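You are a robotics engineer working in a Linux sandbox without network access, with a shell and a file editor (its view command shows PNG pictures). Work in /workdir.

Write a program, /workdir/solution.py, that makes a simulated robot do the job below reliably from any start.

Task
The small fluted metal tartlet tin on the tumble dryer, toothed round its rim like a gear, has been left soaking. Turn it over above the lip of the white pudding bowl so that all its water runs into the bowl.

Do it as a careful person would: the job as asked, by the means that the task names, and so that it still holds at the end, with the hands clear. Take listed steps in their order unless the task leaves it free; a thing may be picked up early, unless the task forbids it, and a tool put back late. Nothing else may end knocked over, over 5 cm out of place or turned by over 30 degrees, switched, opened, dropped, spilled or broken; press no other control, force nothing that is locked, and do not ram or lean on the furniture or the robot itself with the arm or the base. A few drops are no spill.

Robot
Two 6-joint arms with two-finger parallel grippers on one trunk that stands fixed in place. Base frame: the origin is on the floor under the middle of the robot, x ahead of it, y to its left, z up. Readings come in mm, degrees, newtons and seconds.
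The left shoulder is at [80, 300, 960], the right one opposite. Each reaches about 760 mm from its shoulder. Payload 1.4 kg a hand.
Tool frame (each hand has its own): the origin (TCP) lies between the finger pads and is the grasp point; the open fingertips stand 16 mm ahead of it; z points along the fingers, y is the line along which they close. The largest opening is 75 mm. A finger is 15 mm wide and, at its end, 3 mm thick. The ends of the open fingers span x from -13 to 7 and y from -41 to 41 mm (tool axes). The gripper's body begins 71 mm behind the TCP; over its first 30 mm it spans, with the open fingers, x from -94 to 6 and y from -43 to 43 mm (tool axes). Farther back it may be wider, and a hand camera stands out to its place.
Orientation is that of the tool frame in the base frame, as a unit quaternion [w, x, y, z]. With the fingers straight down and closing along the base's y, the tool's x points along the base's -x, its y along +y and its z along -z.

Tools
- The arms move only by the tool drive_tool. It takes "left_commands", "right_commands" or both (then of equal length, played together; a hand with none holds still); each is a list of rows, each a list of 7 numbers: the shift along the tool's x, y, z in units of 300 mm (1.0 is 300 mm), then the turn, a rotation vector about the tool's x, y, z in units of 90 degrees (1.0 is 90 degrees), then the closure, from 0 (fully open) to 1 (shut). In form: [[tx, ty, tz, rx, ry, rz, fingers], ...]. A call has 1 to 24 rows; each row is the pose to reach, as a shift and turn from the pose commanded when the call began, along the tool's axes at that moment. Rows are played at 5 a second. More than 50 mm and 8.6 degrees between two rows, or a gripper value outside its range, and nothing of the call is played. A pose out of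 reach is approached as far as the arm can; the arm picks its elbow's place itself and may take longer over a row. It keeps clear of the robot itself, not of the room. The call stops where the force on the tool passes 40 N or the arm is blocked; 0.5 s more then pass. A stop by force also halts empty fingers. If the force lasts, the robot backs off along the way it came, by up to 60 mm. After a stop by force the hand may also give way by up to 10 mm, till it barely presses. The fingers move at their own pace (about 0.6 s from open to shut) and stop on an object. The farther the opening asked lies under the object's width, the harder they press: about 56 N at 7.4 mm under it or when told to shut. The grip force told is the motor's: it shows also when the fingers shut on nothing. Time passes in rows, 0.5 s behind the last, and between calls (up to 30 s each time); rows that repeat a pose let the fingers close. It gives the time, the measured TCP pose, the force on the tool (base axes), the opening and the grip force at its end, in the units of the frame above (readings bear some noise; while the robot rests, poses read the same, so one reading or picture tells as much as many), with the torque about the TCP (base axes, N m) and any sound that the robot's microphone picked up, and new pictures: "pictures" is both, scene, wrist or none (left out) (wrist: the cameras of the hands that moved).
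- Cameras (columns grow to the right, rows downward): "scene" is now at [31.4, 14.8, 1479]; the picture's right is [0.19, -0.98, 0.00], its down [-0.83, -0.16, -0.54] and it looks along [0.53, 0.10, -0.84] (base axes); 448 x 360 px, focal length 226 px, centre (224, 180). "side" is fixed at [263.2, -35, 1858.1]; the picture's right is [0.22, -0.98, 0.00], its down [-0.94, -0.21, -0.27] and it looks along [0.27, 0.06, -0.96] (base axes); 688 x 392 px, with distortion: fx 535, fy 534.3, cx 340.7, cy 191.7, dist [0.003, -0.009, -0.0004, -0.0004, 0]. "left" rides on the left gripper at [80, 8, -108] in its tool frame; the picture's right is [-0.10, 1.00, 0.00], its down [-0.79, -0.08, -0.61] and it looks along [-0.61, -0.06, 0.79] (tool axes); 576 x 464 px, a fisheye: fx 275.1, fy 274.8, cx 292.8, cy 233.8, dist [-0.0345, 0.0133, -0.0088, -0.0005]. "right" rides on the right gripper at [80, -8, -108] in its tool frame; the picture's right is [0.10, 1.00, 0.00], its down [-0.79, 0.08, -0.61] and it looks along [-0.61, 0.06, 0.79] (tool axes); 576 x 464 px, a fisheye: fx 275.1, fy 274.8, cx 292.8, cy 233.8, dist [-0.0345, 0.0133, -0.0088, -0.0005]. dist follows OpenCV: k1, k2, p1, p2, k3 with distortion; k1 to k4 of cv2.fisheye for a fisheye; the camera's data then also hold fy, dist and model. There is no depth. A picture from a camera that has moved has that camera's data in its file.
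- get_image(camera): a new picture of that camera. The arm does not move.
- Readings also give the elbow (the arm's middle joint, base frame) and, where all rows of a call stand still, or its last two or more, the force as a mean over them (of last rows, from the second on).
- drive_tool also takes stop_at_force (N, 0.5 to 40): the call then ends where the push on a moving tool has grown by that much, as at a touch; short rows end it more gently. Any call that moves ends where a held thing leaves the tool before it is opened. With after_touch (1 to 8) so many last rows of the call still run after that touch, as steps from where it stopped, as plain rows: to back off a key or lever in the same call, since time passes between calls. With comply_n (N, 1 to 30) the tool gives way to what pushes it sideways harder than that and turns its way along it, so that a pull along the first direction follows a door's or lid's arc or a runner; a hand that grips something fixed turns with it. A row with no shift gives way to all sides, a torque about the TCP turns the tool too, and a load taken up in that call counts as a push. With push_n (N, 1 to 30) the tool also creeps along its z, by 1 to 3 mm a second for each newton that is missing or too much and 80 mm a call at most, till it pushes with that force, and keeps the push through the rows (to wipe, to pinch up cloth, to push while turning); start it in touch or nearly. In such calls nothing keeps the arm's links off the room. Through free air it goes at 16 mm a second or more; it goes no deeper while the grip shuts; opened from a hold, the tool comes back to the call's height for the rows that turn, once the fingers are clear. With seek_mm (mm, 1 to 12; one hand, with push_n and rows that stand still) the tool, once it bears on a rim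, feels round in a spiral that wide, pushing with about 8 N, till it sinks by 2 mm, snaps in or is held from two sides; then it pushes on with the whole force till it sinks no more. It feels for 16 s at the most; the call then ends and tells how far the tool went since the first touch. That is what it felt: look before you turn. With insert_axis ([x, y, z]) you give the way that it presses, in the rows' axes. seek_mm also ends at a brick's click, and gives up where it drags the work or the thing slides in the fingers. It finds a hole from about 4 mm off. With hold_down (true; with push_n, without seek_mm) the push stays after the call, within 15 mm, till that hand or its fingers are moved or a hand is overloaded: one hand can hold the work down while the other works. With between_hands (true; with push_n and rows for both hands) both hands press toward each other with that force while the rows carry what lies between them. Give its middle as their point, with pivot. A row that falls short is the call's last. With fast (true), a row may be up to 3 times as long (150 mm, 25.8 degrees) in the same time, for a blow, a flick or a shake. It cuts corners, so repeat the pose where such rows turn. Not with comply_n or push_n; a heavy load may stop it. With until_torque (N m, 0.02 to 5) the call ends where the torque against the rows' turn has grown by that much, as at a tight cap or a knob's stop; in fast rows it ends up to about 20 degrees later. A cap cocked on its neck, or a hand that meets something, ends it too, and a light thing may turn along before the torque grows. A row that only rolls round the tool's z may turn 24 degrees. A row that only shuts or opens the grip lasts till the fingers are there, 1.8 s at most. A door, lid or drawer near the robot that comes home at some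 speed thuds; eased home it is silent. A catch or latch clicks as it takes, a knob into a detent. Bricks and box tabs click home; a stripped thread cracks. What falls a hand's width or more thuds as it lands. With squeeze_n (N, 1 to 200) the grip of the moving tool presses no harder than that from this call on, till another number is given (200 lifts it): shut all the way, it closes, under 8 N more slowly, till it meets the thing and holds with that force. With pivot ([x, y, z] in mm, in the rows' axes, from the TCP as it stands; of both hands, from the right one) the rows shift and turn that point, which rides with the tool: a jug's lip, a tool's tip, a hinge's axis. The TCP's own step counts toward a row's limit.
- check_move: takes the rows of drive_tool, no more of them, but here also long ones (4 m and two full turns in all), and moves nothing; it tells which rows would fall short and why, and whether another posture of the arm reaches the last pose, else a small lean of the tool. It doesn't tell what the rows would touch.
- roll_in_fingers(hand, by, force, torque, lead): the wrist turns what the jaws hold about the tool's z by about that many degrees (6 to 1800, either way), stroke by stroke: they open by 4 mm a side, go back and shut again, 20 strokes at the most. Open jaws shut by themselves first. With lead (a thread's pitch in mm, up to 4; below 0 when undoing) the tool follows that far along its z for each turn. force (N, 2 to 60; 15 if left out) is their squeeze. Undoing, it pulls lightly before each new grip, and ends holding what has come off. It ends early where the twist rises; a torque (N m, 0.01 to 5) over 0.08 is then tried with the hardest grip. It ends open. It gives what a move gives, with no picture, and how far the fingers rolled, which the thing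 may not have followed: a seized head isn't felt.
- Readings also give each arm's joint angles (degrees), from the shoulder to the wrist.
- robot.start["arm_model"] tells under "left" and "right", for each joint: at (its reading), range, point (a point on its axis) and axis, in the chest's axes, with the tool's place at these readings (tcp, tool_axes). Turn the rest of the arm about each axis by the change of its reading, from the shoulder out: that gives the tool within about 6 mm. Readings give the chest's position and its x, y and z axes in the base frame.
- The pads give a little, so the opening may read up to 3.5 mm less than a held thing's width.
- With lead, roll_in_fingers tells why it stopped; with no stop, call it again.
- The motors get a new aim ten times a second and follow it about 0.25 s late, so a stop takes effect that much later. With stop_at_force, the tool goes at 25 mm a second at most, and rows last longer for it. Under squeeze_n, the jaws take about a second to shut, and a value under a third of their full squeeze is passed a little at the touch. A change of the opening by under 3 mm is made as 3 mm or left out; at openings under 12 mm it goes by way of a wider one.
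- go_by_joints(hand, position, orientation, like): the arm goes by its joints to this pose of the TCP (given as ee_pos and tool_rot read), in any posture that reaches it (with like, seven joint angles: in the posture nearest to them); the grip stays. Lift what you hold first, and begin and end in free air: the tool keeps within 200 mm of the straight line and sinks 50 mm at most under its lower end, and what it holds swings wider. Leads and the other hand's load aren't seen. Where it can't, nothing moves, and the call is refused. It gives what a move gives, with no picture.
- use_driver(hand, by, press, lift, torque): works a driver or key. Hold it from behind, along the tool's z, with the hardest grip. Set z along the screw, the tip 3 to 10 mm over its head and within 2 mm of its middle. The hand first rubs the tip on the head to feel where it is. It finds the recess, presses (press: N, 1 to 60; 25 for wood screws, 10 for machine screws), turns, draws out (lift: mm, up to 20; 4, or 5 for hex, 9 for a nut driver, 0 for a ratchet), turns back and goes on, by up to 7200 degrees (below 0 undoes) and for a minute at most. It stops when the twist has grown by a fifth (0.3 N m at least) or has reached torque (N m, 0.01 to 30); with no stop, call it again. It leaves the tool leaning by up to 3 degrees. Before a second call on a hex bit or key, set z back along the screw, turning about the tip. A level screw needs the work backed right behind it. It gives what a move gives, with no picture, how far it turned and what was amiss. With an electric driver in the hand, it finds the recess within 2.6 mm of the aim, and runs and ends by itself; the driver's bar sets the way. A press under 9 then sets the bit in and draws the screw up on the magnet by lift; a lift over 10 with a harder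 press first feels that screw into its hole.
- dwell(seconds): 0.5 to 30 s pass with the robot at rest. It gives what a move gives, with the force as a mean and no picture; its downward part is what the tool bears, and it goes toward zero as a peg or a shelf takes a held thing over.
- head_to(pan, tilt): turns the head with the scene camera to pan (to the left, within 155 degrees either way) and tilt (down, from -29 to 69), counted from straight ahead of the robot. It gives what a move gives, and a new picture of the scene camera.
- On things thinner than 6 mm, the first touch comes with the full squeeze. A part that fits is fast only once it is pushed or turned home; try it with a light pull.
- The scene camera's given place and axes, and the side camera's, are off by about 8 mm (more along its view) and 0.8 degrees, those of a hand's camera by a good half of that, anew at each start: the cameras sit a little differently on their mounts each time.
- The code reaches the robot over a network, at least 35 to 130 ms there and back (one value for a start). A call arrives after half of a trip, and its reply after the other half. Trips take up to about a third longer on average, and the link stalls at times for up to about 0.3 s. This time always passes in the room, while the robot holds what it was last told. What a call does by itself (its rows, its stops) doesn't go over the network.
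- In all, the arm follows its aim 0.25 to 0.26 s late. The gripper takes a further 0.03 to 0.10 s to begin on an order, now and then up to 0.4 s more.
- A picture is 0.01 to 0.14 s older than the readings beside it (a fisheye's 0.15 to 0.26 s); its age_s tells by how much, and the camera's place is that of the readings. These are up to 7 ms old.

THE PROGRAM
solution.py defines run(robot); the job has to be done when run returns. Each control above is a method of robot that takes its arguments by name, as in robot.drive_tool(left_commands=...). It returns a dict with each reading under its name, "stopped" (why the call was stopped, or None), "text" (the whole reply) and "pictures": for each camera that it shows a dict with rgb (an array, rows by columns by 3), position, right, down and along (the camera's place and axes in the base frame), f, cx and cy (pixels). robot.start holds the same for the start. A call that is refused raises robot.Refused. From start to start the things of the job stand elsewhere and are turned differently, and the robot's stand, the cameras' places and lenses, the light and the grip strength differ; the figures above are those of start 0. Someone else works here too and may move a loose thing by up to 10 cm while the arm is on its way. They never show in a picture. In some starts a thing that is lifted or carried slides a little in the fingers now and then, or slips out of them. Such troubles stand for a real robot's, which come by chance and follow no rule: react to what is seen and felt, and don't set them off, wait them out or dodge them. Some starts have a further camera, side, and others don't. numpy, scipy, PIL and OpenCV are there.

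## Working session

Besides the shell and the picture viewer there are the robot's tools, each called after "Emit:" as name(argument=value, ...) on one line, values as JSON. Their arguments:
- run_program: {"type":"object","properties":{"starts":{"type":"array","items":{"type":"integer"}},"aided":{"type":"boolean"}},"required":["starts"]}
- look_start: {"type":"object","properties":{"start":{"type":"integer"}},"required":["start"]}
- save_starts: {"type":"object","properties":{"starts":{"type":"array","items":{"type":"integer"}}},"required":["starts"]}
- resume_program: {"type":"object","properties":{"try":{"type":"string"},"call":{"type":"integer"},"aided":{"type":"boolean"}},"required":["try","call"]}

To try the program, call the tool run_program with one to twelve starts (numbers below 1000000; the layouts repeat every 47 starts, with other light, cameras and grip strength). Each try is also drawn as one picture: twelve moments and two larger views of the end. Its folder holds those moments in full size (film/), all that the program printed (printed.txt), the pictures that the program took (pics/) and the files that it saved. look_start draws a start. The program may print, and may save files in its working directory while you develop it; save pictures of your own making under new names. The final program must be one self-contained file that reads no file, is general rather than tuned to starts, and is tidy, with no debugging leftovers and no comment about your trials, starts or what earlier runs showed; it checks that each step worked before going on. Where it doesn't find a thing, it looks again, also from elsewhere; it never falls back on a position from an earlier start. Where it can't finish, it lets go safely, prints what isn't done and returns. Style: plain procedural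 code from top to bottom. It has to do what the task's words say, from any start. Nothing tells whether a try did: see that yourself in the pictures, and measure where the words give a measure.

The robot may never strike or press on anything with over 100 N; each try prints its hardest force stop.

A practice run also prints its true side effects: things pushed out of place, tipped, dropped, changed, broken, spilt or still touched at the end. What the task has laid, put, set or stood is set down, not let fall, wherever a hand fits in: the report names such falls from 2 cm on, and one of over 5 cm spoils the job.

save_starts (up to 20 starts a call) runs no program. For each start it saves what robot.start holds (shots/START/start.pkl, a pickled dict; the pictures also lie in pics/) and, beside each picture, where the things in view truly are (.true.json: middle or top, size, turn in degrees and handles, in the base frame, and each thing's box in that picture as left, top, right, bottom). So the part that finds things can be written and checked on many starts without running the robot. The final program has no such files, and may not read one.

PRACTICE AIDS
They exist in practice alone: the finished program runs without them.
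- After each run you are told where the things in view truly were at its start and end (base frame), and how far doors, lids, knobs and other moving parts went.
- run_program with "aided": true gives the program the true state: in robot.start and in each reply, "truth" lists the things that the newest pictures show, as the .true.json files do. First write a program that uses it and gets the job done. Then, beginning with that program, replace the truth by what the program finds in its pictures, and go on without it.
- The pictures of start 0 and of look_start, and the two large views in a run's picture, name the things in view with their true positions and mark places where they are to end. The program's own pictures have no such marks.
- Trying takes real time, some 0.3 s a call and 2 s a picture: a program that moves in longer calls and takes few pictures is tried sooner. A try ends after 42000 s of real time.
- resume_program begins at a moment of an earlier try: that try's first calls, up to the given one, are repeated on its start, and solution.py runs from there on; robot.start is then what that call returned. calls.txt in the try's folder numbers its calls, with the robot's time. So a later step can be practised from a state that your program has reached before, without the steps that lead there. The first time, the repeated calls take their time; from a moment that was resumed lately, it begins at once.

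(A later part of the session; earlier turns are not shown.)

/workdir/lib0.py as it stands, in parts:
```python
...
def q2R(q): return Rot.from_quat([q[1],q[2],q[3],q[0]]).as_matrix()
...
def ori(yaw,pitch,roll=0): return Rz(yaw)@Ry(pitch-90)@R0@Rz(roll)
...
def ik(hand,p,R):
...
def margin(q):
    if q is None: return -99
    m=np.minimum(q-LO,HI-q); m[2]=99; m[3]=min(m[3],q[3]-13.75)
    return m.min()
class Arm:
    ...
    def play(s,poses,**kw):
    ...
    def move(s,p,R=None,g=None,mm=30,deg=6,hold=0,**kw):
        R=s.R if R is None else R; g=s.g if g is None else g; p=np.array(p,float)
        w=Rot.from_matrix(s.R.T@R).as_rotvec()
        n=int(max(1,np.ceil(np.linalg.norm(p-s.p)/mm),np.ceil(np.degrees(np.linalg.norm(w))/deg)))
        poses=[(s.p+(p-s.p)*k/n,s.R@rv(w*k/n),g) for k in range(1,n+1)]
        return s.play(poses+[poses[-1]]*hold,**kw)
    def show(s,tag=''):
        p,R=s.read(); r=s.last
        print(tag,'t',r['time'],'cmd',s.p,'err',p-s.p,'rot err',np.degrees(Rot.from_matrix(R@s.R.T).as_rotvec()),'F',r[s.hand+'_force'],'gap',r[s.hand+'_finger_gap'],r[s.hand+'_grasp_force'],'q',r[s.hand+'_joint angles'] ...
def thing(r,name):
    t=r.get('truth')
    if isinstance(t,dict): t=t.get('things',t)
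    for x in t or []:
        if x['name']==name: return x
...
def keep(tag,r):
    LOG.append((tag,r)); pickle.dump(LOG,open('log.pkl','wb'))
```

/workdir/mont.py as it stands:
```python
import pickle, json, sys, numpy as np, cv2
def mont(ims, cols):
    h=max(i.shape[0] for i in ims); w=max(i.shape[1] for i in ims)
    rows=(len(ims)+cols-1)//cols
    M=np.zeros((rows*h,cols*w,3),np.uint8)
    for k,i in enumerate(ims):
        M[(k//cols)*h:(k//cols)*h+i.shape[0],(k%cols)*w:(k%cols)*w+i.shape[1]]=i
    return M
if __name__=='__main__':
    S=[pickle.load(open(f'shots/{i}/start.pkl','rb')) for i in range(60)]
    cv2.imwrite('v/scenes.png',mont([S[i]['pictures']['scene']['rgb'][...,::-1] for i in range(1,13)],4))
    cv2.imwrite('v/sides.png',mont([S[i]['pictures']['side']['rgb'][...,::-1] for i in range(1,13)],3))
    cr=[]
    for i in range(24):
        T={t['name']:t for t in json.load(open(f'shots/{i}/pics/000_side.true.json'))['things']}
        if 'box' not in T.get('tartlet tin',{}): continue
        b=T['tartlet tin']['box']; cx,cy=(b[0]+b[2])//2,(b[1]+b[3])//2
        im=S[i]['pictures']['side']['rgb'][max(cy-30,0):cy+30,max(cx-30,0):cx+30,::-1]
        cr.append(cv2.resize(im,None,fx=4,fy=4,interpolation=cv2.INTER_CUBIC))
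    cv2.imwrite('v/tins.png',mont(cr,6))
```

Emit:
run_program(starts=[0], aided=true)

```text
start 0: the program ran to its end; ended at 16 s after 12 calls; force stops 0; side effects: none; picture: runs/004_start0/film.png
truly, at the start (base frame, mm): tartlet tin middle [557.0, 162.0, 863.0], turned 11.0 degrees; pudding bowl middle [554.0, 2.0, 880.0], turned 164.0 degrees; washing machine start button middle [414.0, 295.0, 760.0], slid to -0.0 (shut 0.0, open 2.0); tumble dryer start button middle [394.0, -335.0, 760.0], slid to -0.0 (shut 0.0, open 2.0); tumble dryer power button middle [394.0, -230.0, 760.0], slid to -0.0 (shut 0.0, open 2.0); washing machine power button middle [414.0, 400.0, 760.0], slid to -0.0 (shut 0.0, open 2.0); tumble dryer water tank middle [468.0, 108.0, 768.0], slid to 0.0 (shut 0.0, open 200.0); tumble dryer program dial middle [386.0, -75.0, 776.0], turned to -0.0 degrees (shut 0.0, open 315.0); washing machine program dial middle [406.0, 555.0, 776.0], turned to -0.0 degrees (shut 0.0, open 315.0); sock middle [669.0, 398.0, 855.0], its own corners (two of the hem, then the upper outer ends) [[526.0, 527.0, 859.0], [603.0, 336.0, 852.0], [850.0, 313.0, 853.0], [849.0, 393.0, 855.0]], the middle of its top edge [621.0, 418.0, 852.0], 100% lying open; egg cup middle [720.0, 150.0, 877.0], turned -180.0 degrees
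truly, at the end (base frame, mm): tartlet tin middle [557.0, 162.0, 863.0], turned 11.0 degrees; pudding bowl middle [554.0, 2.0, 880.0], turned 164.0 degrees; egg cup middle [720.0, 150.0, 877.0], turned -180.0 degrees; tumble dryer program dial middle [386.0, -75.0, 776.0], turned to -0.0 degrees (shut 0.0, open 315.0); tumble dryer water tank middle [468.0, 108.0, 768.0], slid to 0.0 (shut 0.0, open 200.0); tumble dryer power button middle [394.0, -230.0, 760.0], slid to -0.0 (shut 0.0, open 2.0); sock middle [669.0, 398.0, 855.0], its own corners (two of the hem, then the upper outer ends) [[526.0, 527.0, 859.0], [603.0, 336.0, 852.0], [850.0, 313.0, 853.0], [849.0, 393.0, 855.0]], the middle of its top edge [621.0, 418.0, 852.0], 100% lying open; tumble dryer start button middle [394.0, -335.0, 760.0], slid to -0.0 (shut 0.0, open 2.0)
truly, parts that move: washing machine start button slides from 0 (shut) to 2 (open) mm: -0 at the start, -0 to -0 on the way, -0 at the end; tumble dryer start button slides from 0 (shut) to 2 (open) mm: -0 at the start, -0 to -0 on the way, -0 at the end; tumble dryer power button slides from 0 (shut) to 2 (open) mm: -0 at the start, -0 to -0 on the way, -0 at the end; washing machine power button slides from 0 (shut) to 2 (open) mm: -0 at the start, -0 to -0 on the way, -0 at the end; tumble dryer water tank slides from 0 (shut) to 200 (open) mm: 0 at the start, 0 to 0 on the way, 0 at the end; tumble dryer program dial turns from 0 (shut) to 315 (open) degrees: -0 at the start, -0 to -0 on the way, -0 at the end; washing machine program dial turns from 0 (shut) to 315 (open) degrees: -0 at the start, -0 to -0 on the way, -0 at the end
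'name': 'pudding bowl', 'centre': [554.0, 2.0, 880.0], 'size': [148.0, 148.0, 59.0], 'yaw': 164.0, 'tilt': 0, 'foot_top_z': [850.0, 909.0]}, {'name': 'tumble dryer water tank', 'centre': [468.0, 108.0, 768.0], 'handles': [[372.0, 110.0, 751.0]], 'moves': 'slides', 'axis': [-1.0, 0.0, 0.0], 'now': 0.0, 'shut_open': [0.0, 200.0]}, {'name': 'egg cup', 'centre': [720.0, 150.0, 877.0], 'size': [46.0, 40.0, 54.0], 'yaw': -180.0, 'tilt': 0, 'foot_top_z': [850.0, 904.0]}, {'name': 'tumble dryer program dial', 'centre': [386.0, -75.0, 776.0], 'handles': [[384.0, -75.0, 776.0]], 'moves': 'turns', 'axis': [1.0, 0.0, 0.0], 'pivot': [396.0, -75.0, 776.0], 'now': -0.0, 'shut_open': [0.0, 315.0]}, {'name': 'sock', 'centre': [669.0, 398.0, 855.0], 'corners': [[850.0, 313.0, 853.0], [849.0, 393.0, 855.0], [526.0, 527.0, 859.0], [515.0, 464.0, 855.0]], 'top_z': 864.0, 'own_corners': [[526.0, 527.0, 859.0], [603.0, 336.0, 852.0], [850.0, 313.0, 853.0], [849.0, 393.0, 855.0]], 'lies_open': 1.0, 'neck': [621.0, 418.0, 852.0]}, {'name': 'tumble dryer power button', 'centre': [394.0, -230.0, 760.0], 'handles': [[392.0, -230.0, 760.0]], 'moves': 'slides', 'axis': [1.0, 0.0, 0.0], 'now': -0.0, 'shut_open': [0.0, 2.0]}, {'name': 'tumble dryer start button', 'centre': [394.0, -335.0, 760.0], 'handles': [[392.0, -335.0, 760.0]], 'moves': 'slides', 'axis': [1.0, 0.0, 0.0], 'now': -0.0, 'shut_open': [0.0, 2.0]}, {'name': 'washing machine program dial', 'centre': [406.0, 555.0, 776.0], 'handles': [[404.0, 555.0, 776.0]], 'moves': 'turns', 'axis': [1.0, 0.0, 0.0], 'pivot': [416.0, 555.0, 776.0], 'now': -0.0, 'shut_open': [0.0, 315.0]}]
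closed t 14.3 cmd [557. 162. 993.] err [-0.1  1.7  2.6] rot err [-0.2 -0.4  0.1] F [-6.2, 1.7, -3.6] gap 0.0 43.1 q [15.3, 39.2, 0.0, 50.7, 59.7, 89.9, 0.0]
time: 15.5
left_ee_pos: [556.9, 163.6, 995.7]
left_tool_rot: [0.26, 0.129, 0.956, -0.036]
left_force: [-5.1, 2.6, -3.0]
left_moment: [-0.04, -0.03, 0.0]
left_finger_gap: 0.0
left_grasp_force: 43.9
left_joint angles: [15.3, 39.2, 0.0, 50.7, 59.7, 89.9, 0.0]
left_elbow: [240.0, 250.9, 1165.0]
right_ee_pos: [449.3, -93.1, 1013.3]
right_tool_rot: [0.366, -0.538, 0.707, 0.278]
right_force: [0.1, 0.1, 1.5]
right_moment: [-0.05, 0.05, 0.0]
right_finger_gap: 75.0
right_grasp_force: 0.0
right_joint angles: [15.6, 12.7, 0.0, 93.9, 37.3, 45.7, -43.8]
right_elbow: [135.0, -278.9, 1218.1]
chest position: [0.1, -0.1, 959.8]
chest axes: [[1.0, 0.0, 0.0], [0.0, 1.0, 0.0], [0.0, 0.0, 1.0]]
head pan, tilt: [20.0, 45.0]
```

```bash
cd /workdir; ls runs/004_start0 runs/004_start0/pics; cut -c1-260 runs/004_start0/printed.txt | head -50; cat runs/004_start0/calls.txt | cut -c1-200
```

```text
runs/004_start0:
calls.txt
film
film.png
log.pkl
pics
printed.txt
solution.py

runs/004_start0/pics:
000_left.json
000_left.png
000_right.json
000_right.png
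000_scene.json
000_scene.png
000_side.json
000_side.png
002_left.json
002_left.png
002_scene.json
002_scene.png
004_right.json
004_right.png
004_scene.json
004_scene.png
005_left.json
005_left.png
005_scene.json
005_scene.png
006_right.json
006_right.png
007_left.json
007_left.png
007_scene.json
007_scene.png
008_right.json
008_right.png
009_left.json
009_left.png
009_scene.json
009_scene.png
010_right.json
010_right.png
011_left.json
011_left.png
011_scene.json
011_scene.png
012_scene.json
012_scene.png
[{'name': 'tartlet tin', 'centre': [557.0, 162.0, 863.0], 'size': [66.0, 57.0, 25.0], 'yaw': 11.0, 'tilt': 0, 'foot_top_z': [850.0, 875.0]}, {'name': 'pudding bowl', 'centre': [554.0, 2.0, 880.0], 'size': [148.0, 148.0, 59.0], 'yaw': 164.0, 'tilt': 0, 'foot_to
[ 0.1 26.7  0.  93.4 59.9 90.3 -0.3] [-0.  26.9  0.  93.3 59.9 89.5 -0.4]
up t 1.4 cmd [ 396.8  300.8 1004.6] err [-1.2 -0.7 -2. ] rot err [ 0.   0.2 -0.1] F [-7.1, 1.3, -3.6] gap 75.0 0.1 q [0.2, 25.1, 0.0, 68.6, 86.5, 90.3, -0.2]
above t 3.6 cmd [557. 162. 993.] err [-2.3  2.1  3. ] rot err [-0.3  0.5  0.4] F [-11.7, 3.5, -5.1] gap 75.0 0.0 q [15.2, 39.6, 0.0, 49.6, 61.1, 89.7, 0.4]
time: 3.6
left_ee_pos: [554.7, 164.1, 996.0]
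left_tool_rot: [0.253, 0.126, 0.959, -0.037]
left_force: [-11.7, 3.5, -5.1]
left_moment: [-0.09, 0.0, 0.01]
left_finger_gap: 75.0
left_grasp_force: 0.0
left_joint angles: [15.2, 39.6, 0.0, 49.6, 61.1, 89.7, 0.4]
left_elbow: [241.8, 250.0, 1162.8]
right_ee_pos: [396.8, -299.0, 883.9]
right_tool_rot: [-0.001, -0.003, 1.0, 0.004]
right_force: [0.0, 0.3, -0.6]
right_moment: [0.0, 0.01, -0.04]
right_finger_gap: 75.0
right_grasp_force: 0.0
right_joint angles: [0.0, 26.8, 0.0, 93.3, 59.9, 89.6, -0.3]
right_elbow: [199.2, -299.9, 1196.1]
left joints allow a turn about the tool's z of: [120.0, -120.0]
chest position: [0.1, -0.1, 959.8]
chest axes: [[1.0, 0.0, 0.0], [0.0, 1.0, 0.0], [0.0, 0.0, 1.0]]
head pan, tilt: [10.8, 57.2]
[ 15.9  13.2   0.   94.2  36.4  45.3 -43.8]
R t 8.8 cmd [ 450.  -90. 1010.] err [-0.3 -3.5  3.8] rot err [-0.3  0.  -0.5] F [3.1, 1.6, 2.6] gap 75.0 0.0 q [15.6, 12.7, 0.0, 93.9, 37.3, 45.7, -43.8]
h90 t 10.0 cmd [557. 162. 953.] err [ 1.2  0.5 -6.3] rot err [-0.1  0.9  0.2] F [7.7, -1.3, 2.2] gap 75.0 0.1 q [15.3, 39.2, 0.0, 61.5, 50.3, 89.7, 0.2]
h60 t 11.1 cmd [557. 162. 923.] err [ 0.7  0.6 -5.1] rot err [-0.2  0.8  0.2] F [7.7, -1.6, 2.3] gap 75.0 0.2 q [15.3, 38.8, 0.0, 68.8, 43.1, 89.7, 0.2]
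h35 t 12.2 cmd [557. 162. 898.] err [-0.2  0.5 -1.7] rot err [-0.3  0.3  0.2] F [5.2, -1.4, 1.1] gap 75.0 0.1 q [15.3, 38.7, 0.0, 74.1, 37.4, 89.7, 0.2]
[{'name': 'tartlet tin', 'centre': [557.0, 162.0, 863.0], 'size': [66.0, 57.0, 25.0], 'yaw': 11.0, 'tilt': 0, 'foot_top_z': [850.0, 875.0]}, {'name': 'pudding bowl', 'centre': [554.0, 2.0, 880.0], 'size': [148.0, 148.0, 59.0], 'yaw': 164.0, 'tilt': 0, 'foot_to
closed t 14.3 cmd [557. 162. 993.] err [-0.1  1.7  2.6] rot err [-0.2 -0.4  0.1] F [-6.2, 1.7, -3.6] gap 0.0 43.1 q [15.3, 39.2, 0.0, 50.7, 59.7, 89.9, 0.0]
time: 15.5
left_ee_pos: [556.9, 163.6, 995.7]
left_tool_rot: [0.26, 0.129, 0.956, -0.036]
left_force: [-5.1, 2.6, -3.0]
left_moment: [-0.04, -0.03, 0.0]
left_finger_gap: 0.0
left_grasp_force: 43.9
left_joint angles: [15.3, 39.2, 0.0, 50.7, 59.7, 89.9, 0.0]
left_elbow: [240.0, 250.9, 1165.0]
right_ee_pos: [449.3, -93.1, 1013.3]
right_tool_rot: [0.366, -0.538, 0.707, 0.278]
right_force: [0.1, 0.1, 1.5]
right_moment: [-0.05, 0.05, 0.0]
right_finger_gap: 75.0
right_grasp_force: 0.0
right_joint angles: [15.6, 12.7, 0.0, 93.9, 37.3, 45.7, -43.8]
right_elbow: [135.0, -278.9, 1218.1]
chest position: [0.1, -0.1, 959.8]
1 1.4 s drive_tool
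2 3.6 s drive_tool
3 5.0 s drive_tool
4 8.8 s drive_tool
5 10.0 s drive_tool
6 10.1 s get_image
7 11.1 s drive_tool
8 11.2 s get_image
9 12.2 s drive_tool
10 12.3 s get_image
11 14.3 s drive_tool
12 15.5 s head_to
```

View /workdir/runs/004_start0/film.png

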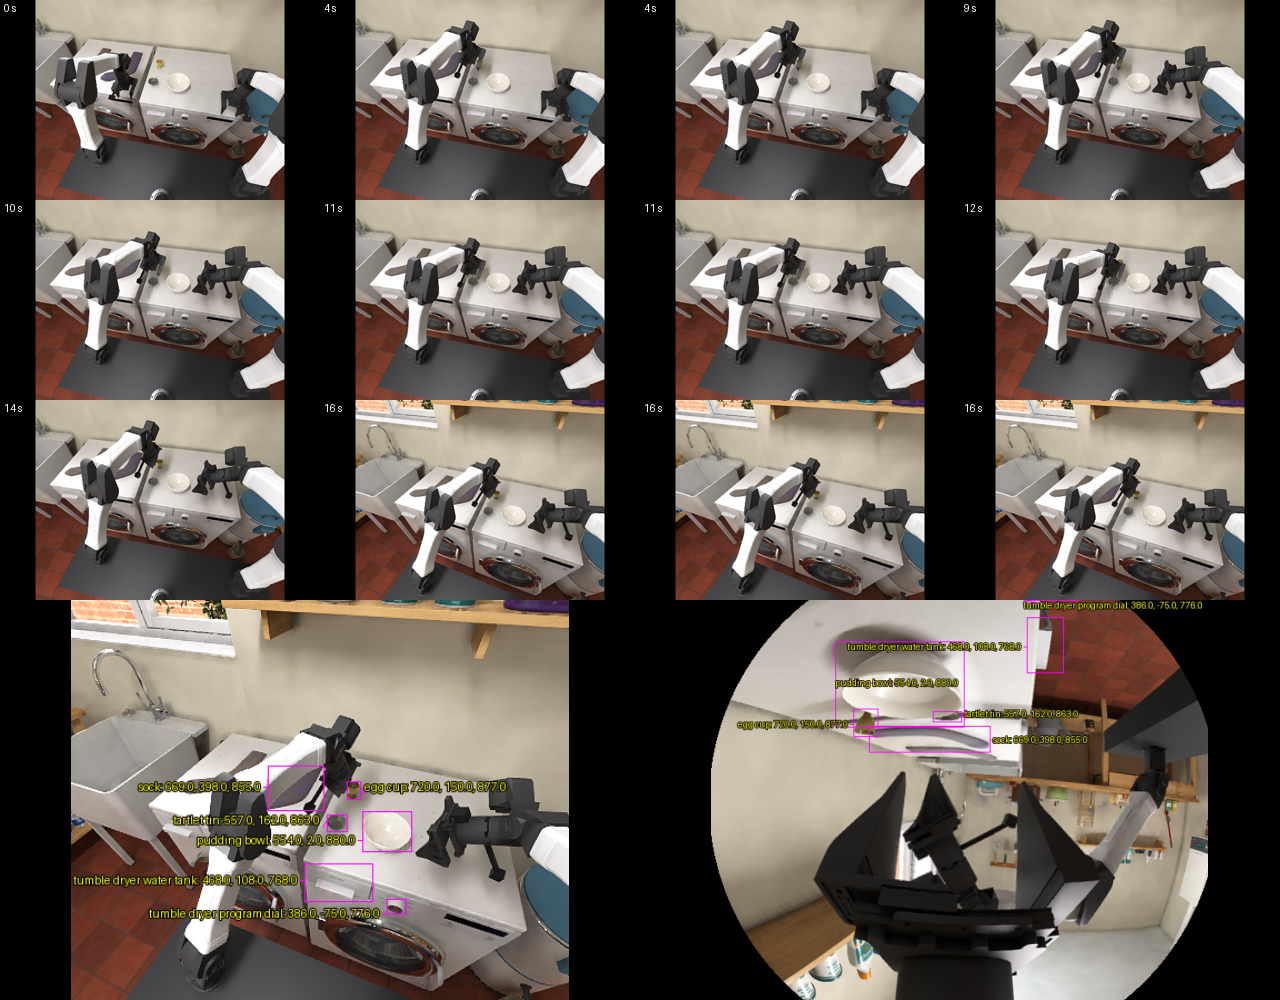

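```bash
cd /workdir; python3 -c "
from mont import *
d='runs/004_start0/pics/'
ims=[cv2.imread(d+n+'.png')[::-1,::-1] for n in ['002_left','005_left','007_left','009_left','011_left','010_right']]
cv2.imwrite('v/a.png',mont(ims,3))
"
```

```text
(no output)
```

View /workdir/v/a.png

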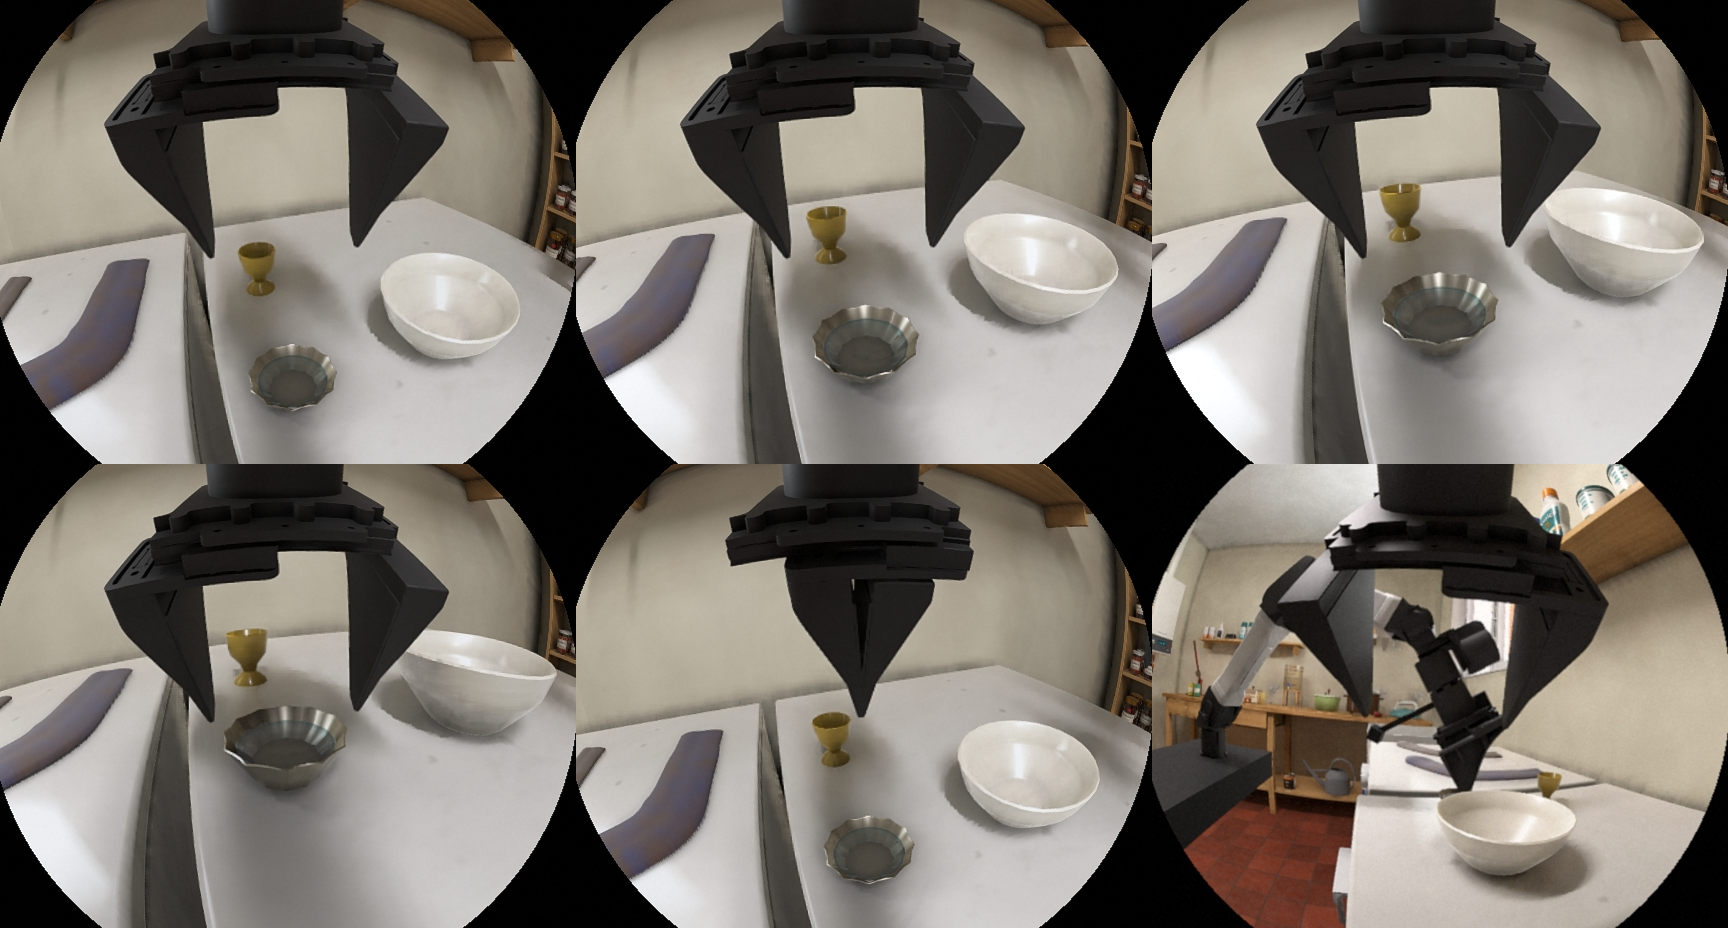

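```bash
cd /workdir; python3 -c "
from mont import *
d='runs/004_start0/pics/'
a=cv2.imread(d+'009_left.png')[::-1,::-1][200:350,190:390]
b=cv2.imread(d+'010_right.png')[::-1,::-1][150:360,180:400]
cv2.imwrite('v/a.png',mont([cv2.resize(a,None,fx=4.5,fy=4.5,interpolation=cv2.INTER_CUBIC),cv2.resize((255*(b/255.)**0.6).astype(np.uint8),None,fx=3.6,fy=3.6,interpolation=cv2.INTER_CUBIC)],2))
"
```

```text
(no output)
```

View /workdir/v/a.png

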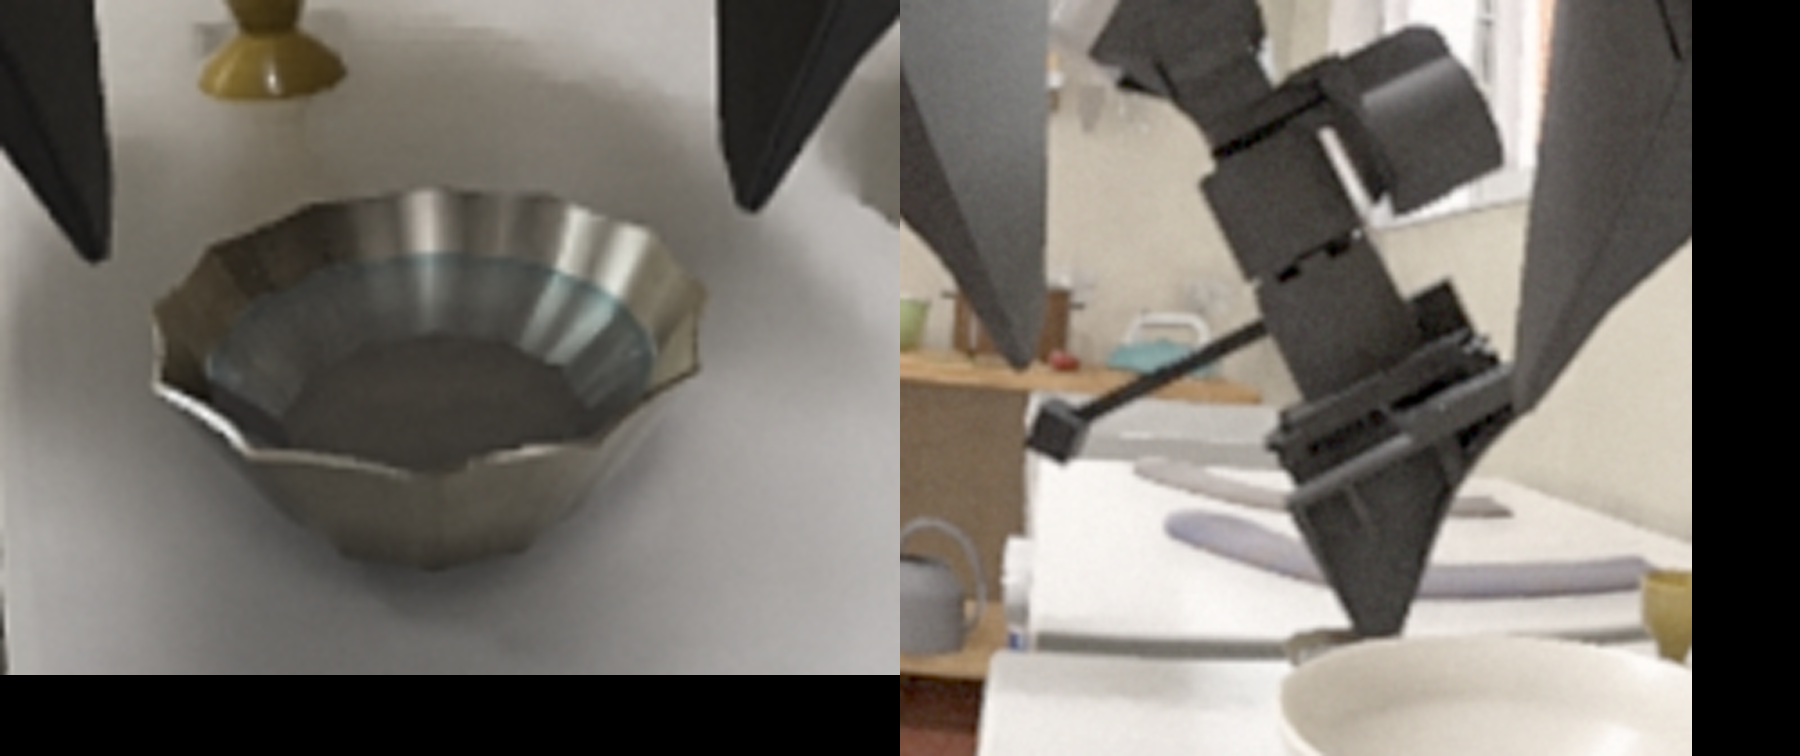

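```bash
cd /workdir; cat > reach.py <<'E'
from lib0 import *
# max radial distance for level-closing grasp at azimuth az (rel. to radial) and pitch p (p>90 => camera above)
print('rows pitch, cols az')
azs=list(range(0,181,15))
print('   ',azs)
for p in (35,38,40,42,45,50,55,60,70,80,90,100,110,120,125,130):
    row=[]
    for az in azs:
        best=0
        for d in range(300,760,5):
            q=ik('left',np.array([60+d,300,868.]),ori(az,p))
            if q is not None and margin(q)>4 and q[3]>13.75+12: best=d
        row.append(best)
    print(p,row)
import json,glob
for i in range(47):
    T={}
    for f in glob.glob(f'shots/{i}/pics/*.true.json'):
        for t in json.load(open(f))['things']: T[t['name']]=t
    t=np.array(T['tartlet tin']['centre'][:2]); b=np.array(T['pudding bowl']['centre'][:2]); e=T.get('egg cup')
    L=np.array([60,300]);Rr=np.array([60,-300])
    n=np.linalg.norm
    print(i,'tin L %d R %d  bowl L %d R %d  tin-bowl %d'%(n(t-L),n(t-Rr),n(b-L),n(b-Rr),n(t-b)), 'tin-egg %d'%n(t-e['centre'][:2]) if e else '')
E
python3 reach.py
```

```text
rows pitch, cols az
    [0, 15, 30, 45, 60, 75, 90, 105, 120, 135, 150, 165, 180]
35 [695, 690, 675, 645, 600, 540, 435, 0, 0, 0, 0, 0, 0]
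38 [685, 680, 665, 635, 595, 540, 450, 0, 0, 0, 0, 0, 0]
40 [680, 670, 655, 630, 590, 540, 460, 0, 0, 0, 0, 0, 0]
42 [670, 665, 650, 625, 585, 540, 465, 0, 0, 0, 0, 0, 0]
45 [660, 655, 640, 615, 580, 535, 470, 0, 0, 0, 0, 0, 0]
50 [635, 635, 620, 600, 570, 535, 480, 0, 0, 0, 0, 0, 0]
55 [615, 610, 600, 585, 560, 530, 490, 0, 0, 0, 0, 0, 0]
60 [595, 590, 580, 570, 550, 525, 495, 450, 0, 0, 0, 0, 0]
70 [550, 550, 545, 535, 530, 520, 500, 480, 0, 0, 0, 0, 0]
80 [505, 505, 505, 505, 505, 505, 505, 500, 0, 0, 0, 0, 0]
90 [460, 465, 465, 475, 480, 490, 505, 515, 380, 0, 0, 0, 0]
100 [405, 405, 415, 430, 450, 475, 500, 525, 550, 0, 0, 0, 0]
110 [340, 345, 360, 385, 415, 455, 495, 535, 570, 0, 0, 0, 0]
120 [0, 0, 300, 330, 370, 425, 485, 540, 585, 0, 0, 0, 0]
125 [0, 0, 0, 300, 350, 410, 480, 540, 590, 0, 0, 0, 0]
130 [0, 0, 0, 0, 320, 390, 475, 545, 600, 300, 0, 0, 0]
0 tin L 515 R 678  bowl L 576 R 578  tin-bowl 160 tin-egg 163
1 tin L 376 R 534  bowl L 640 R 509  tin-bowl 286 tin-egg 193
2 tin L 666 R 759  bowl L 685 R 608  tin-bowl 206 
3 tin L 506 R 563  bowl L 821 R 574  tin-bowl 364 tin-egg 245
4 tin L 509 R 617  bowl L 699 R 555  tin-bowl 260 tin-egg 197
5 tin L 554 R 614  bowl L 806 R 747  tin-bowl 253 tin-egg 299
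6 tin L 506 R 395  bowl L 748 R 521  tin-bowl 244 tin-egg 293
7 tin L 493 R 587  bowl L 609 R 482  tin-bowl 200 tin-egg 317
8 tin L 463 R 603  bowl L 745 R 556  tin-bowl 349 tin-egg 241
9 tin L 689 R 759  bowl L 820 R 755  tin-bowl 182 
10 tin L 611 R 688  bowl L 810 R 689  tin-bowl 254 tin-egg 192
11 tin L 464 R 505  bowl L 661 R 425  tin-bowl 248 tin-egg 298
12 tin L 534 R 453  bowl L 678 R 405  tin-bowl 181 tin-egg 231
13 tin L 516 R 597  bowl L 718 R 700  tin-bowl 202 tin-egg 277
14 tin L 603 R 649  bowl L 774 R 541  tin-bowl 303 tin-egg 144
15 tin L 595 R 723  bowl L 772 R 705  tin-bowl 244 tin-egg 127
16 tin L 542 R 687  bowl L 590 R 444  tin-bowl 296 tin-egg 130
17 tin L 543 R 675  bowl L 612 R 596  tin-bowl 150 tin-egg 239
18 tin L 520 R 577  bowl L 728 R 596  tin-bowl 230 
19 tin L 506 R 501  bowl L 680 R 589  tin-bowl 174 tin-egg 262
20 tin L 400 R 617  bowl L 756 R 501  tin-bowl 466 tin-egg 244
21 tin L 571 R 769  bowl L 547 R 513  tin-bowl 283 tin-egg 99
22 tin L 527 R 609  bowl L 701 R 638  tin-bowl 189 tin-egg 288
23 tin L 646 R 745  bowl L 702 R 600  tin-bowl 230 
24 tin L 465 R 636  bowl L 619 R 671  tin-bowl 161 tin-egg 230
25 tin L 599 R 740  bowl L 822 R 617  tin-bowl 405 
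26 tin L 488 R 634  bowl L 633 R 614  tin-bowl 178 tin-egg 160
27 tin L 463 R 690  bowl L 652 R 507  tin-bowl 359 tin-egg 204
28 tin L 582 R 737  bowl L 625 R 624  tin-bowl 173 tin-egg 92
29 tin L 609 R 528  bowl L 791 R 603  tin-bowl 185 tin-egg 224
30 tin L 469 R 565  bowl L 537 R 418  tin-bowl 185 tin-egg 160
31 tin L 620 R 774  bowl L 670 R 526  tin-bowl 338 tin-egg 139
32 tin L 464 R 647  bowl L 697 R 581  tin-bowl 311 tin-egg 168
33 tin L 530 R 617  bowl L 767 R 662  tin-bowl 259 tin-egg 261
34 tin L 670 R 636  bowl L 884 R 709  tin-bowl 232 
35 tin L 597 R 781  bowl L 717 R 715  tin-bowl 221 tin-egg 122
36 tin L 605 R 730  bowl L 665 R 544  tin-bowl 269 tin-egg 113
37 tin L 555 R 455  bowl L 679 R 389  tin-bowl 174 tin-egg 219
38 tin L 472 R 498  bowl L 802 R 700  tin-bowl 333 tin-egg 345
39 tin L 543 R 663  bowl L 653 R 527  tin-bowl 245 tin-egg 133
40 tin L 487 R 643  bowl L 852 R 765  tin-bowl 384 tin-egg 297
41 tin L 421 R 598  bowl L 731 R 516  tin-bowl 391 tin-egg 228
42 tin L 689 R 830  bowl L 902 R 685  tin-bowl 466 
43 tin L 584 R 693  bowl L 819 R 617  tin-bowl 362 tin-egg 120
44 tin L 635 R 653  bowl L 678 R 474  tin-bowl 241 tin-egg 117
45 tin L 624 R 550  bowl L 687 R 431  tin-bowl 182 tin-egg 176
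46 tin L 424 R 504  bowl L 580 R 471  tin-bowl 174 tin-egg 215
```

```bash
cd /workdir; cat > cam.py <<'E'
import numpy as np, cv2
def cam_axes(c): return np.array([c['right'],c['down'],c['along']],float)
def project(c,P):
    X=(np.asarray(P,float)-c['position'])@cam_axes(c).T
    if c.get('model')=='fisheye':
        r=np.hypot(X[...,0],X[...,1])+1e-9; t=np.arctan2(r,X[...,2]); k=c['dist']
        s=t*(1+k[0]*t**2+k[1]*t**4+k[2]*t**6+k[3]*t**8)/r
    else:
        s=1/np.maximum(X[...,2],1e-3)
    return np.stack([c['cx']+c['f']*X[...,0]*s,c['cy']+c.get('fy',c['f'])*X[...,1]*s],-1)
def rays(c,uv):
    uv=np.asarray(uv,float)
    x=(uv[...,0]-c['cx'])/c['f']; y=(uv[...,1]-c['cy'])/c.get('fy',c['f'])
    if c.get('model')=='fisheye':
        d=np.hypot(x,y)+1e-9; t=d.copy(); k=c['dist']
        for _ in range(8): t=d/(1+k[0]*t**2+k[1]*t**4+k[2]*t**6+k[3]*t**8)
        v=np.stack([x/d*np.sin(t),y/d*np.sin(t),np.cos(t)],-1)
    else:
        v=np.stack([x,y,np.ones_like(x)],-1); v/=np.linalg.norm(v,axis=-1,keepdims=True)
    return v@cam_axes(c)
def circle(c,r,n=72,ph=0):
    a=np.radians(ph)+np.arange(n)*2*np.pi/n
    return np.asarray(c,float)+r*np.stack([np.cos(a),np.sin(a),0*a],-1)
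def draw(im,uv,col,k=1,r=1):
    for u,v in uv: cv2.circle(im,(int(round((u+.5)*k-.5)),int(round((v+.5)*k-.5))),r,col,-1)
E
python3 - <<'E'
import sys; sys.path.insert(0,'/workdir')
from cam import *; from mont import mont; import pickle
from lib0 import *
LOG=dict(pickle.load(open('/workdir/runs/004_start0/log.pkl','rb')))
ims=[]
for t in ('a130','h60','h35','r_h35'):
    r=LOG[t]; c=r['pictures']['left' if t[0]!='r' else 'right']; k=1.5
    im=cv2.resize(c['rgb'][...,::-1].copy(),None,fx=k,fy=k)
    draw(im,project(c,circle([557,162,875],33,12,11)),(0,0,255),k,2)
    draw(im,project(c,circle([554,2,909],74)),(0,0,255),k)
    draw(im,project(c,circle([720,150,904],23,20)),(0,0,255),k)
    p=np.array(r['left_ee_pos']); R=q2R(r['left_tool_rot'])
    draw(im,project(c,p+np.array([[x,y,z] for x in (-13,7) for y in (-37.5,37.5) for z in (16,)]+[[0,37.5,0],[0,-37.5,0]])@R.T),(0,255,0),k,2)
    ims.append(im[::-1,::-1])
cv2.imwrite('/workdir/v/a.png',mont(ims,2))
E
```

```text
Traceback (most recent call last):
  File "<stdin>", line 12, in <module>
KeyError: 'left_ee_pos'
```

View /workdir/v/a.png

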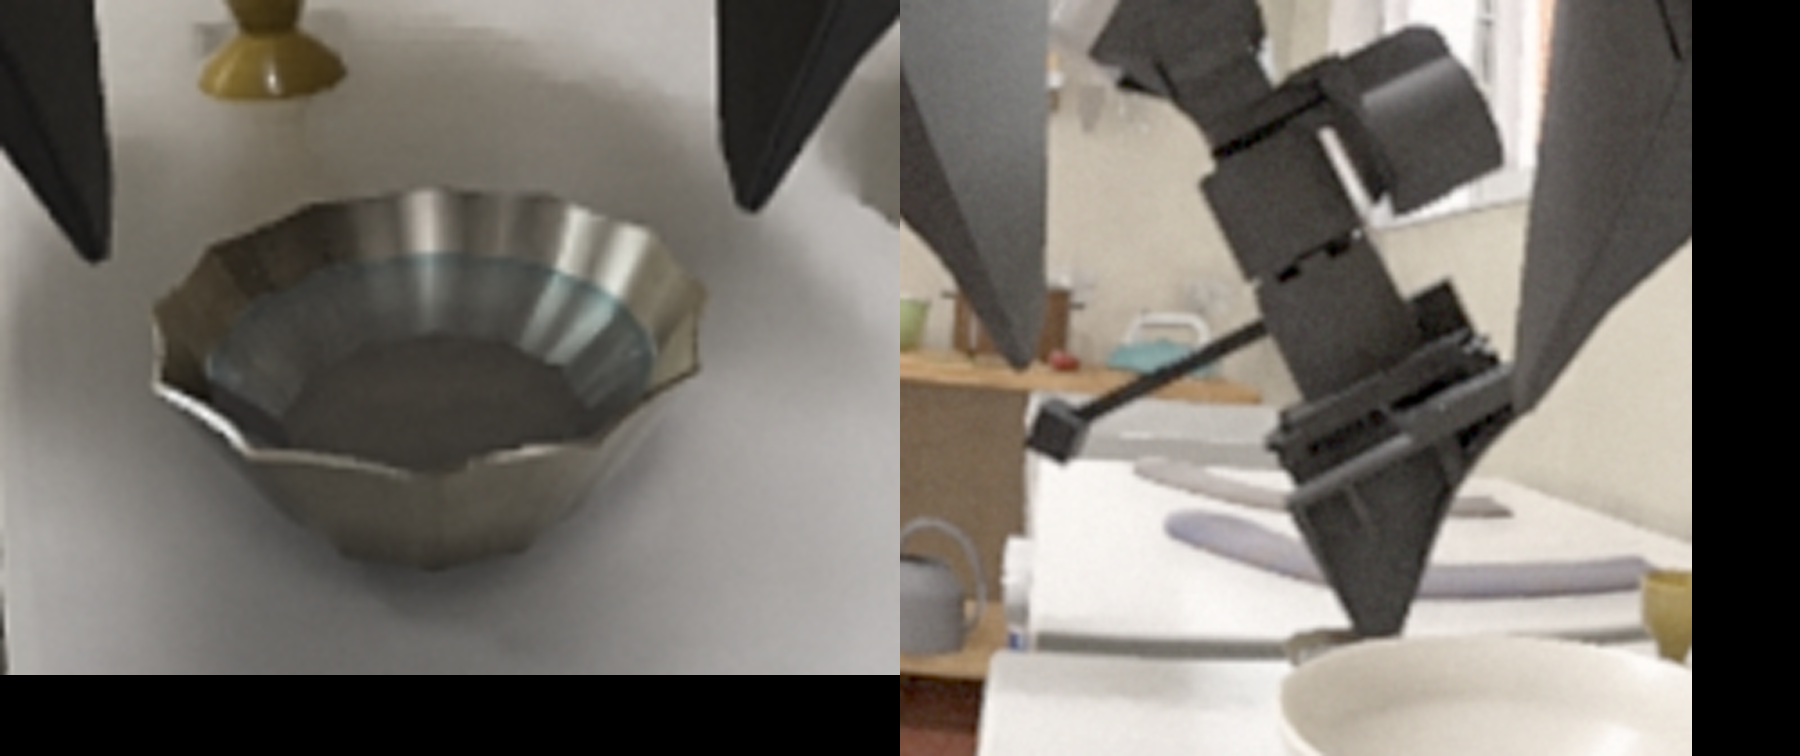

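```bash
cd /workdir; python3 - <<'E'
import sys; sys.path.insert(0,'/workdir')
from cam import *; from mont import mont; import pickle
from lib0 import *
LOG=dict(pickle.load(open('/workdir/runs/004_start0/log.pkl','rb')))
print({k:v for k,v in LOG['r_h35'].items() if k not in('pictures','truth')})
ims=[]
for t in ('a130','h60','h35','r_h35'):
    r=LOG[t]; c=r['pictures']['left' if t[0]!='r' else 'right']; k=1.25
    if t[0]=='r': r=LOG['h35']
    im=cv2.resize(c['rgb'][...,::-1].copy(),None,fx=k,fy=k)
    draw(im,project(c,circle([557,162,875],33,12,11)),(0,0,255),k,2)
    draw(im,project(c,circle([554,2,909],74)),(0,0,255),k)
    draw(im,project(c,circle([720,150,904],23,20)),(0,0,255),k)
    p=np.array(r['left_ee_pos']); R=q2R(r['left_tool_rot'])
    draw(im,project(c,p+np.array([[x,y,z] for x in (-13,7) for y in (-37.5,37.5) for z in (16,)]+[[0,37.5,0],[0,-37.5,0]])@R.T),(0,255,0),k,2)
    ims.append(im[::-1,::-1])
cv2.imwrite('/workdir/v/a.png',mont(ims,2))
E
```

```text
{'stopped': None, 'text': 'taken', 'taken': ''}
```

View /workdir/v/a.png

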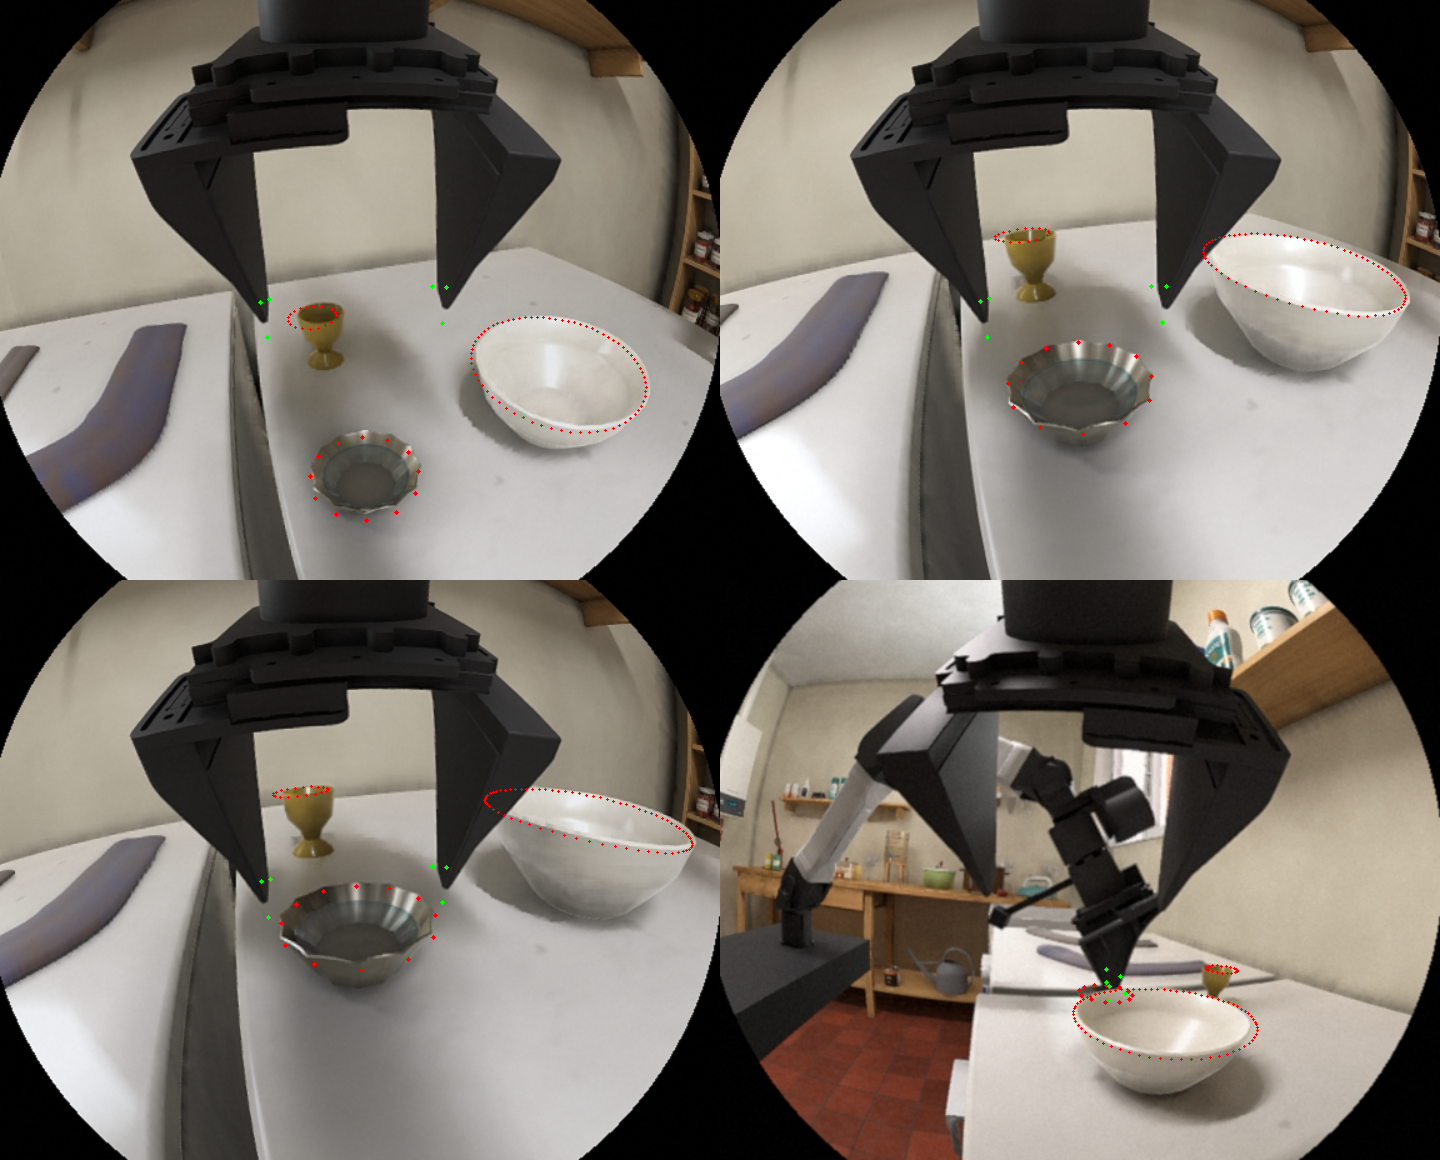

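```bash
cd /workdir; cat > e2.py <<'E'
def tt(r):
    t=thing(r,'tartlet tin'); return {k:v for k,v in t.items() if k not in('name','size')} if t else None
def run(robot):
    L=Arm(robot,'left'); Rr=Arm(robot,'right')
    T=thing(robot.start,'tartlet tin'); tin=np.array(T['centre']); bowl=np.array(thing(robot.start,'pudding bowl')['centre'])
    L.move(L.p+[0,0,100])
    yaw=np.degrees(np.arctan2(tin[1]-300,tin[0]-60))
    ph=T['yaw']+15; yaw=ph+30*round((yaw-ph)/30)
    P=50
    R=ori(yaw,P)
    rim=np.array([tin[0],tin[1],875.]); C=np.array([-6.,0,0])
    Rr.move(Rr.p+[0,0,120]); Rr.move([480,-220,1010.],ori(65,35))
    L.move(rim-R@C+[0,0,60],R)
    r=L.move(rim-R@C+[0,0,3],R,mm=8,pictures='wrist'); L.show('down'); keep('down',r); print(tt(r))
    r=L.move(L.p,g=1,hold=7,squeeze_n=20,pictures='wrist'); L.show('grip'); keep('grip',r); print(tt(r))
    r=L.move(L.p+[0,0,80],mm=8,pictures='wrist'); L.show('lift'); keep('lift',r); print(tt(r))
    yb=np.degrees(np.arctan2(bowl[1]-300,bowl[0]-60))
    u=R.T@[0,0,1.]
    def pose(s):
        Rs=ori(yb,P+(-10-P)*s,115*s)
        up=Rs@u; tilt=np.degrees(np.arccos(up[2]))
        c=np.array([bowl[0],bowl[1],950+50*s])
        return c-Rs@C,Rs,tilt
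    p,Rs,_=pose(0)
    r=L.move(p,Rs,mm=15,deg=3,pictures='wrist'); L.show('over'); keep('over',r); print(tt(r))
    for k in range(8):
        poses=[pose((k+j/6)/8)[:2]+(1,) for j in range(1,7)]
        r=L.play(poses,pictures='wrist'); L.show('pour%d %.0f'%(k,pose((k+1)/8)[2])); keep('pour%d'%k,r); print(tt(r)); print([l for l in r['text'].split('\n') if 'sound' in l or 'hear' in l])
        keep('rp%d'%k,robot.get_image(camera='right'))
    L.play([pose(1-j/30)[:2]+(1,) for j in range(1,31)])
    r=L.move(rim-R@C+[0,0,80],R,pictures='wrist'); keep('back',r); print(tt(r))
    r=L.move(rim-R@C+[0,0,3],R,mm=8,pictures='wrist'); L.show('down'); keep('down2',r); print(tt(r))
    r=L.move(L.p,g=0,hold=4)
    r=L.move(L.p+[0,0,100],mm=15,pictures='both'); keep('end',r); print(tt(r))
E
cat lib0.py e2.py > solution.py
```

```text
(no output)
```

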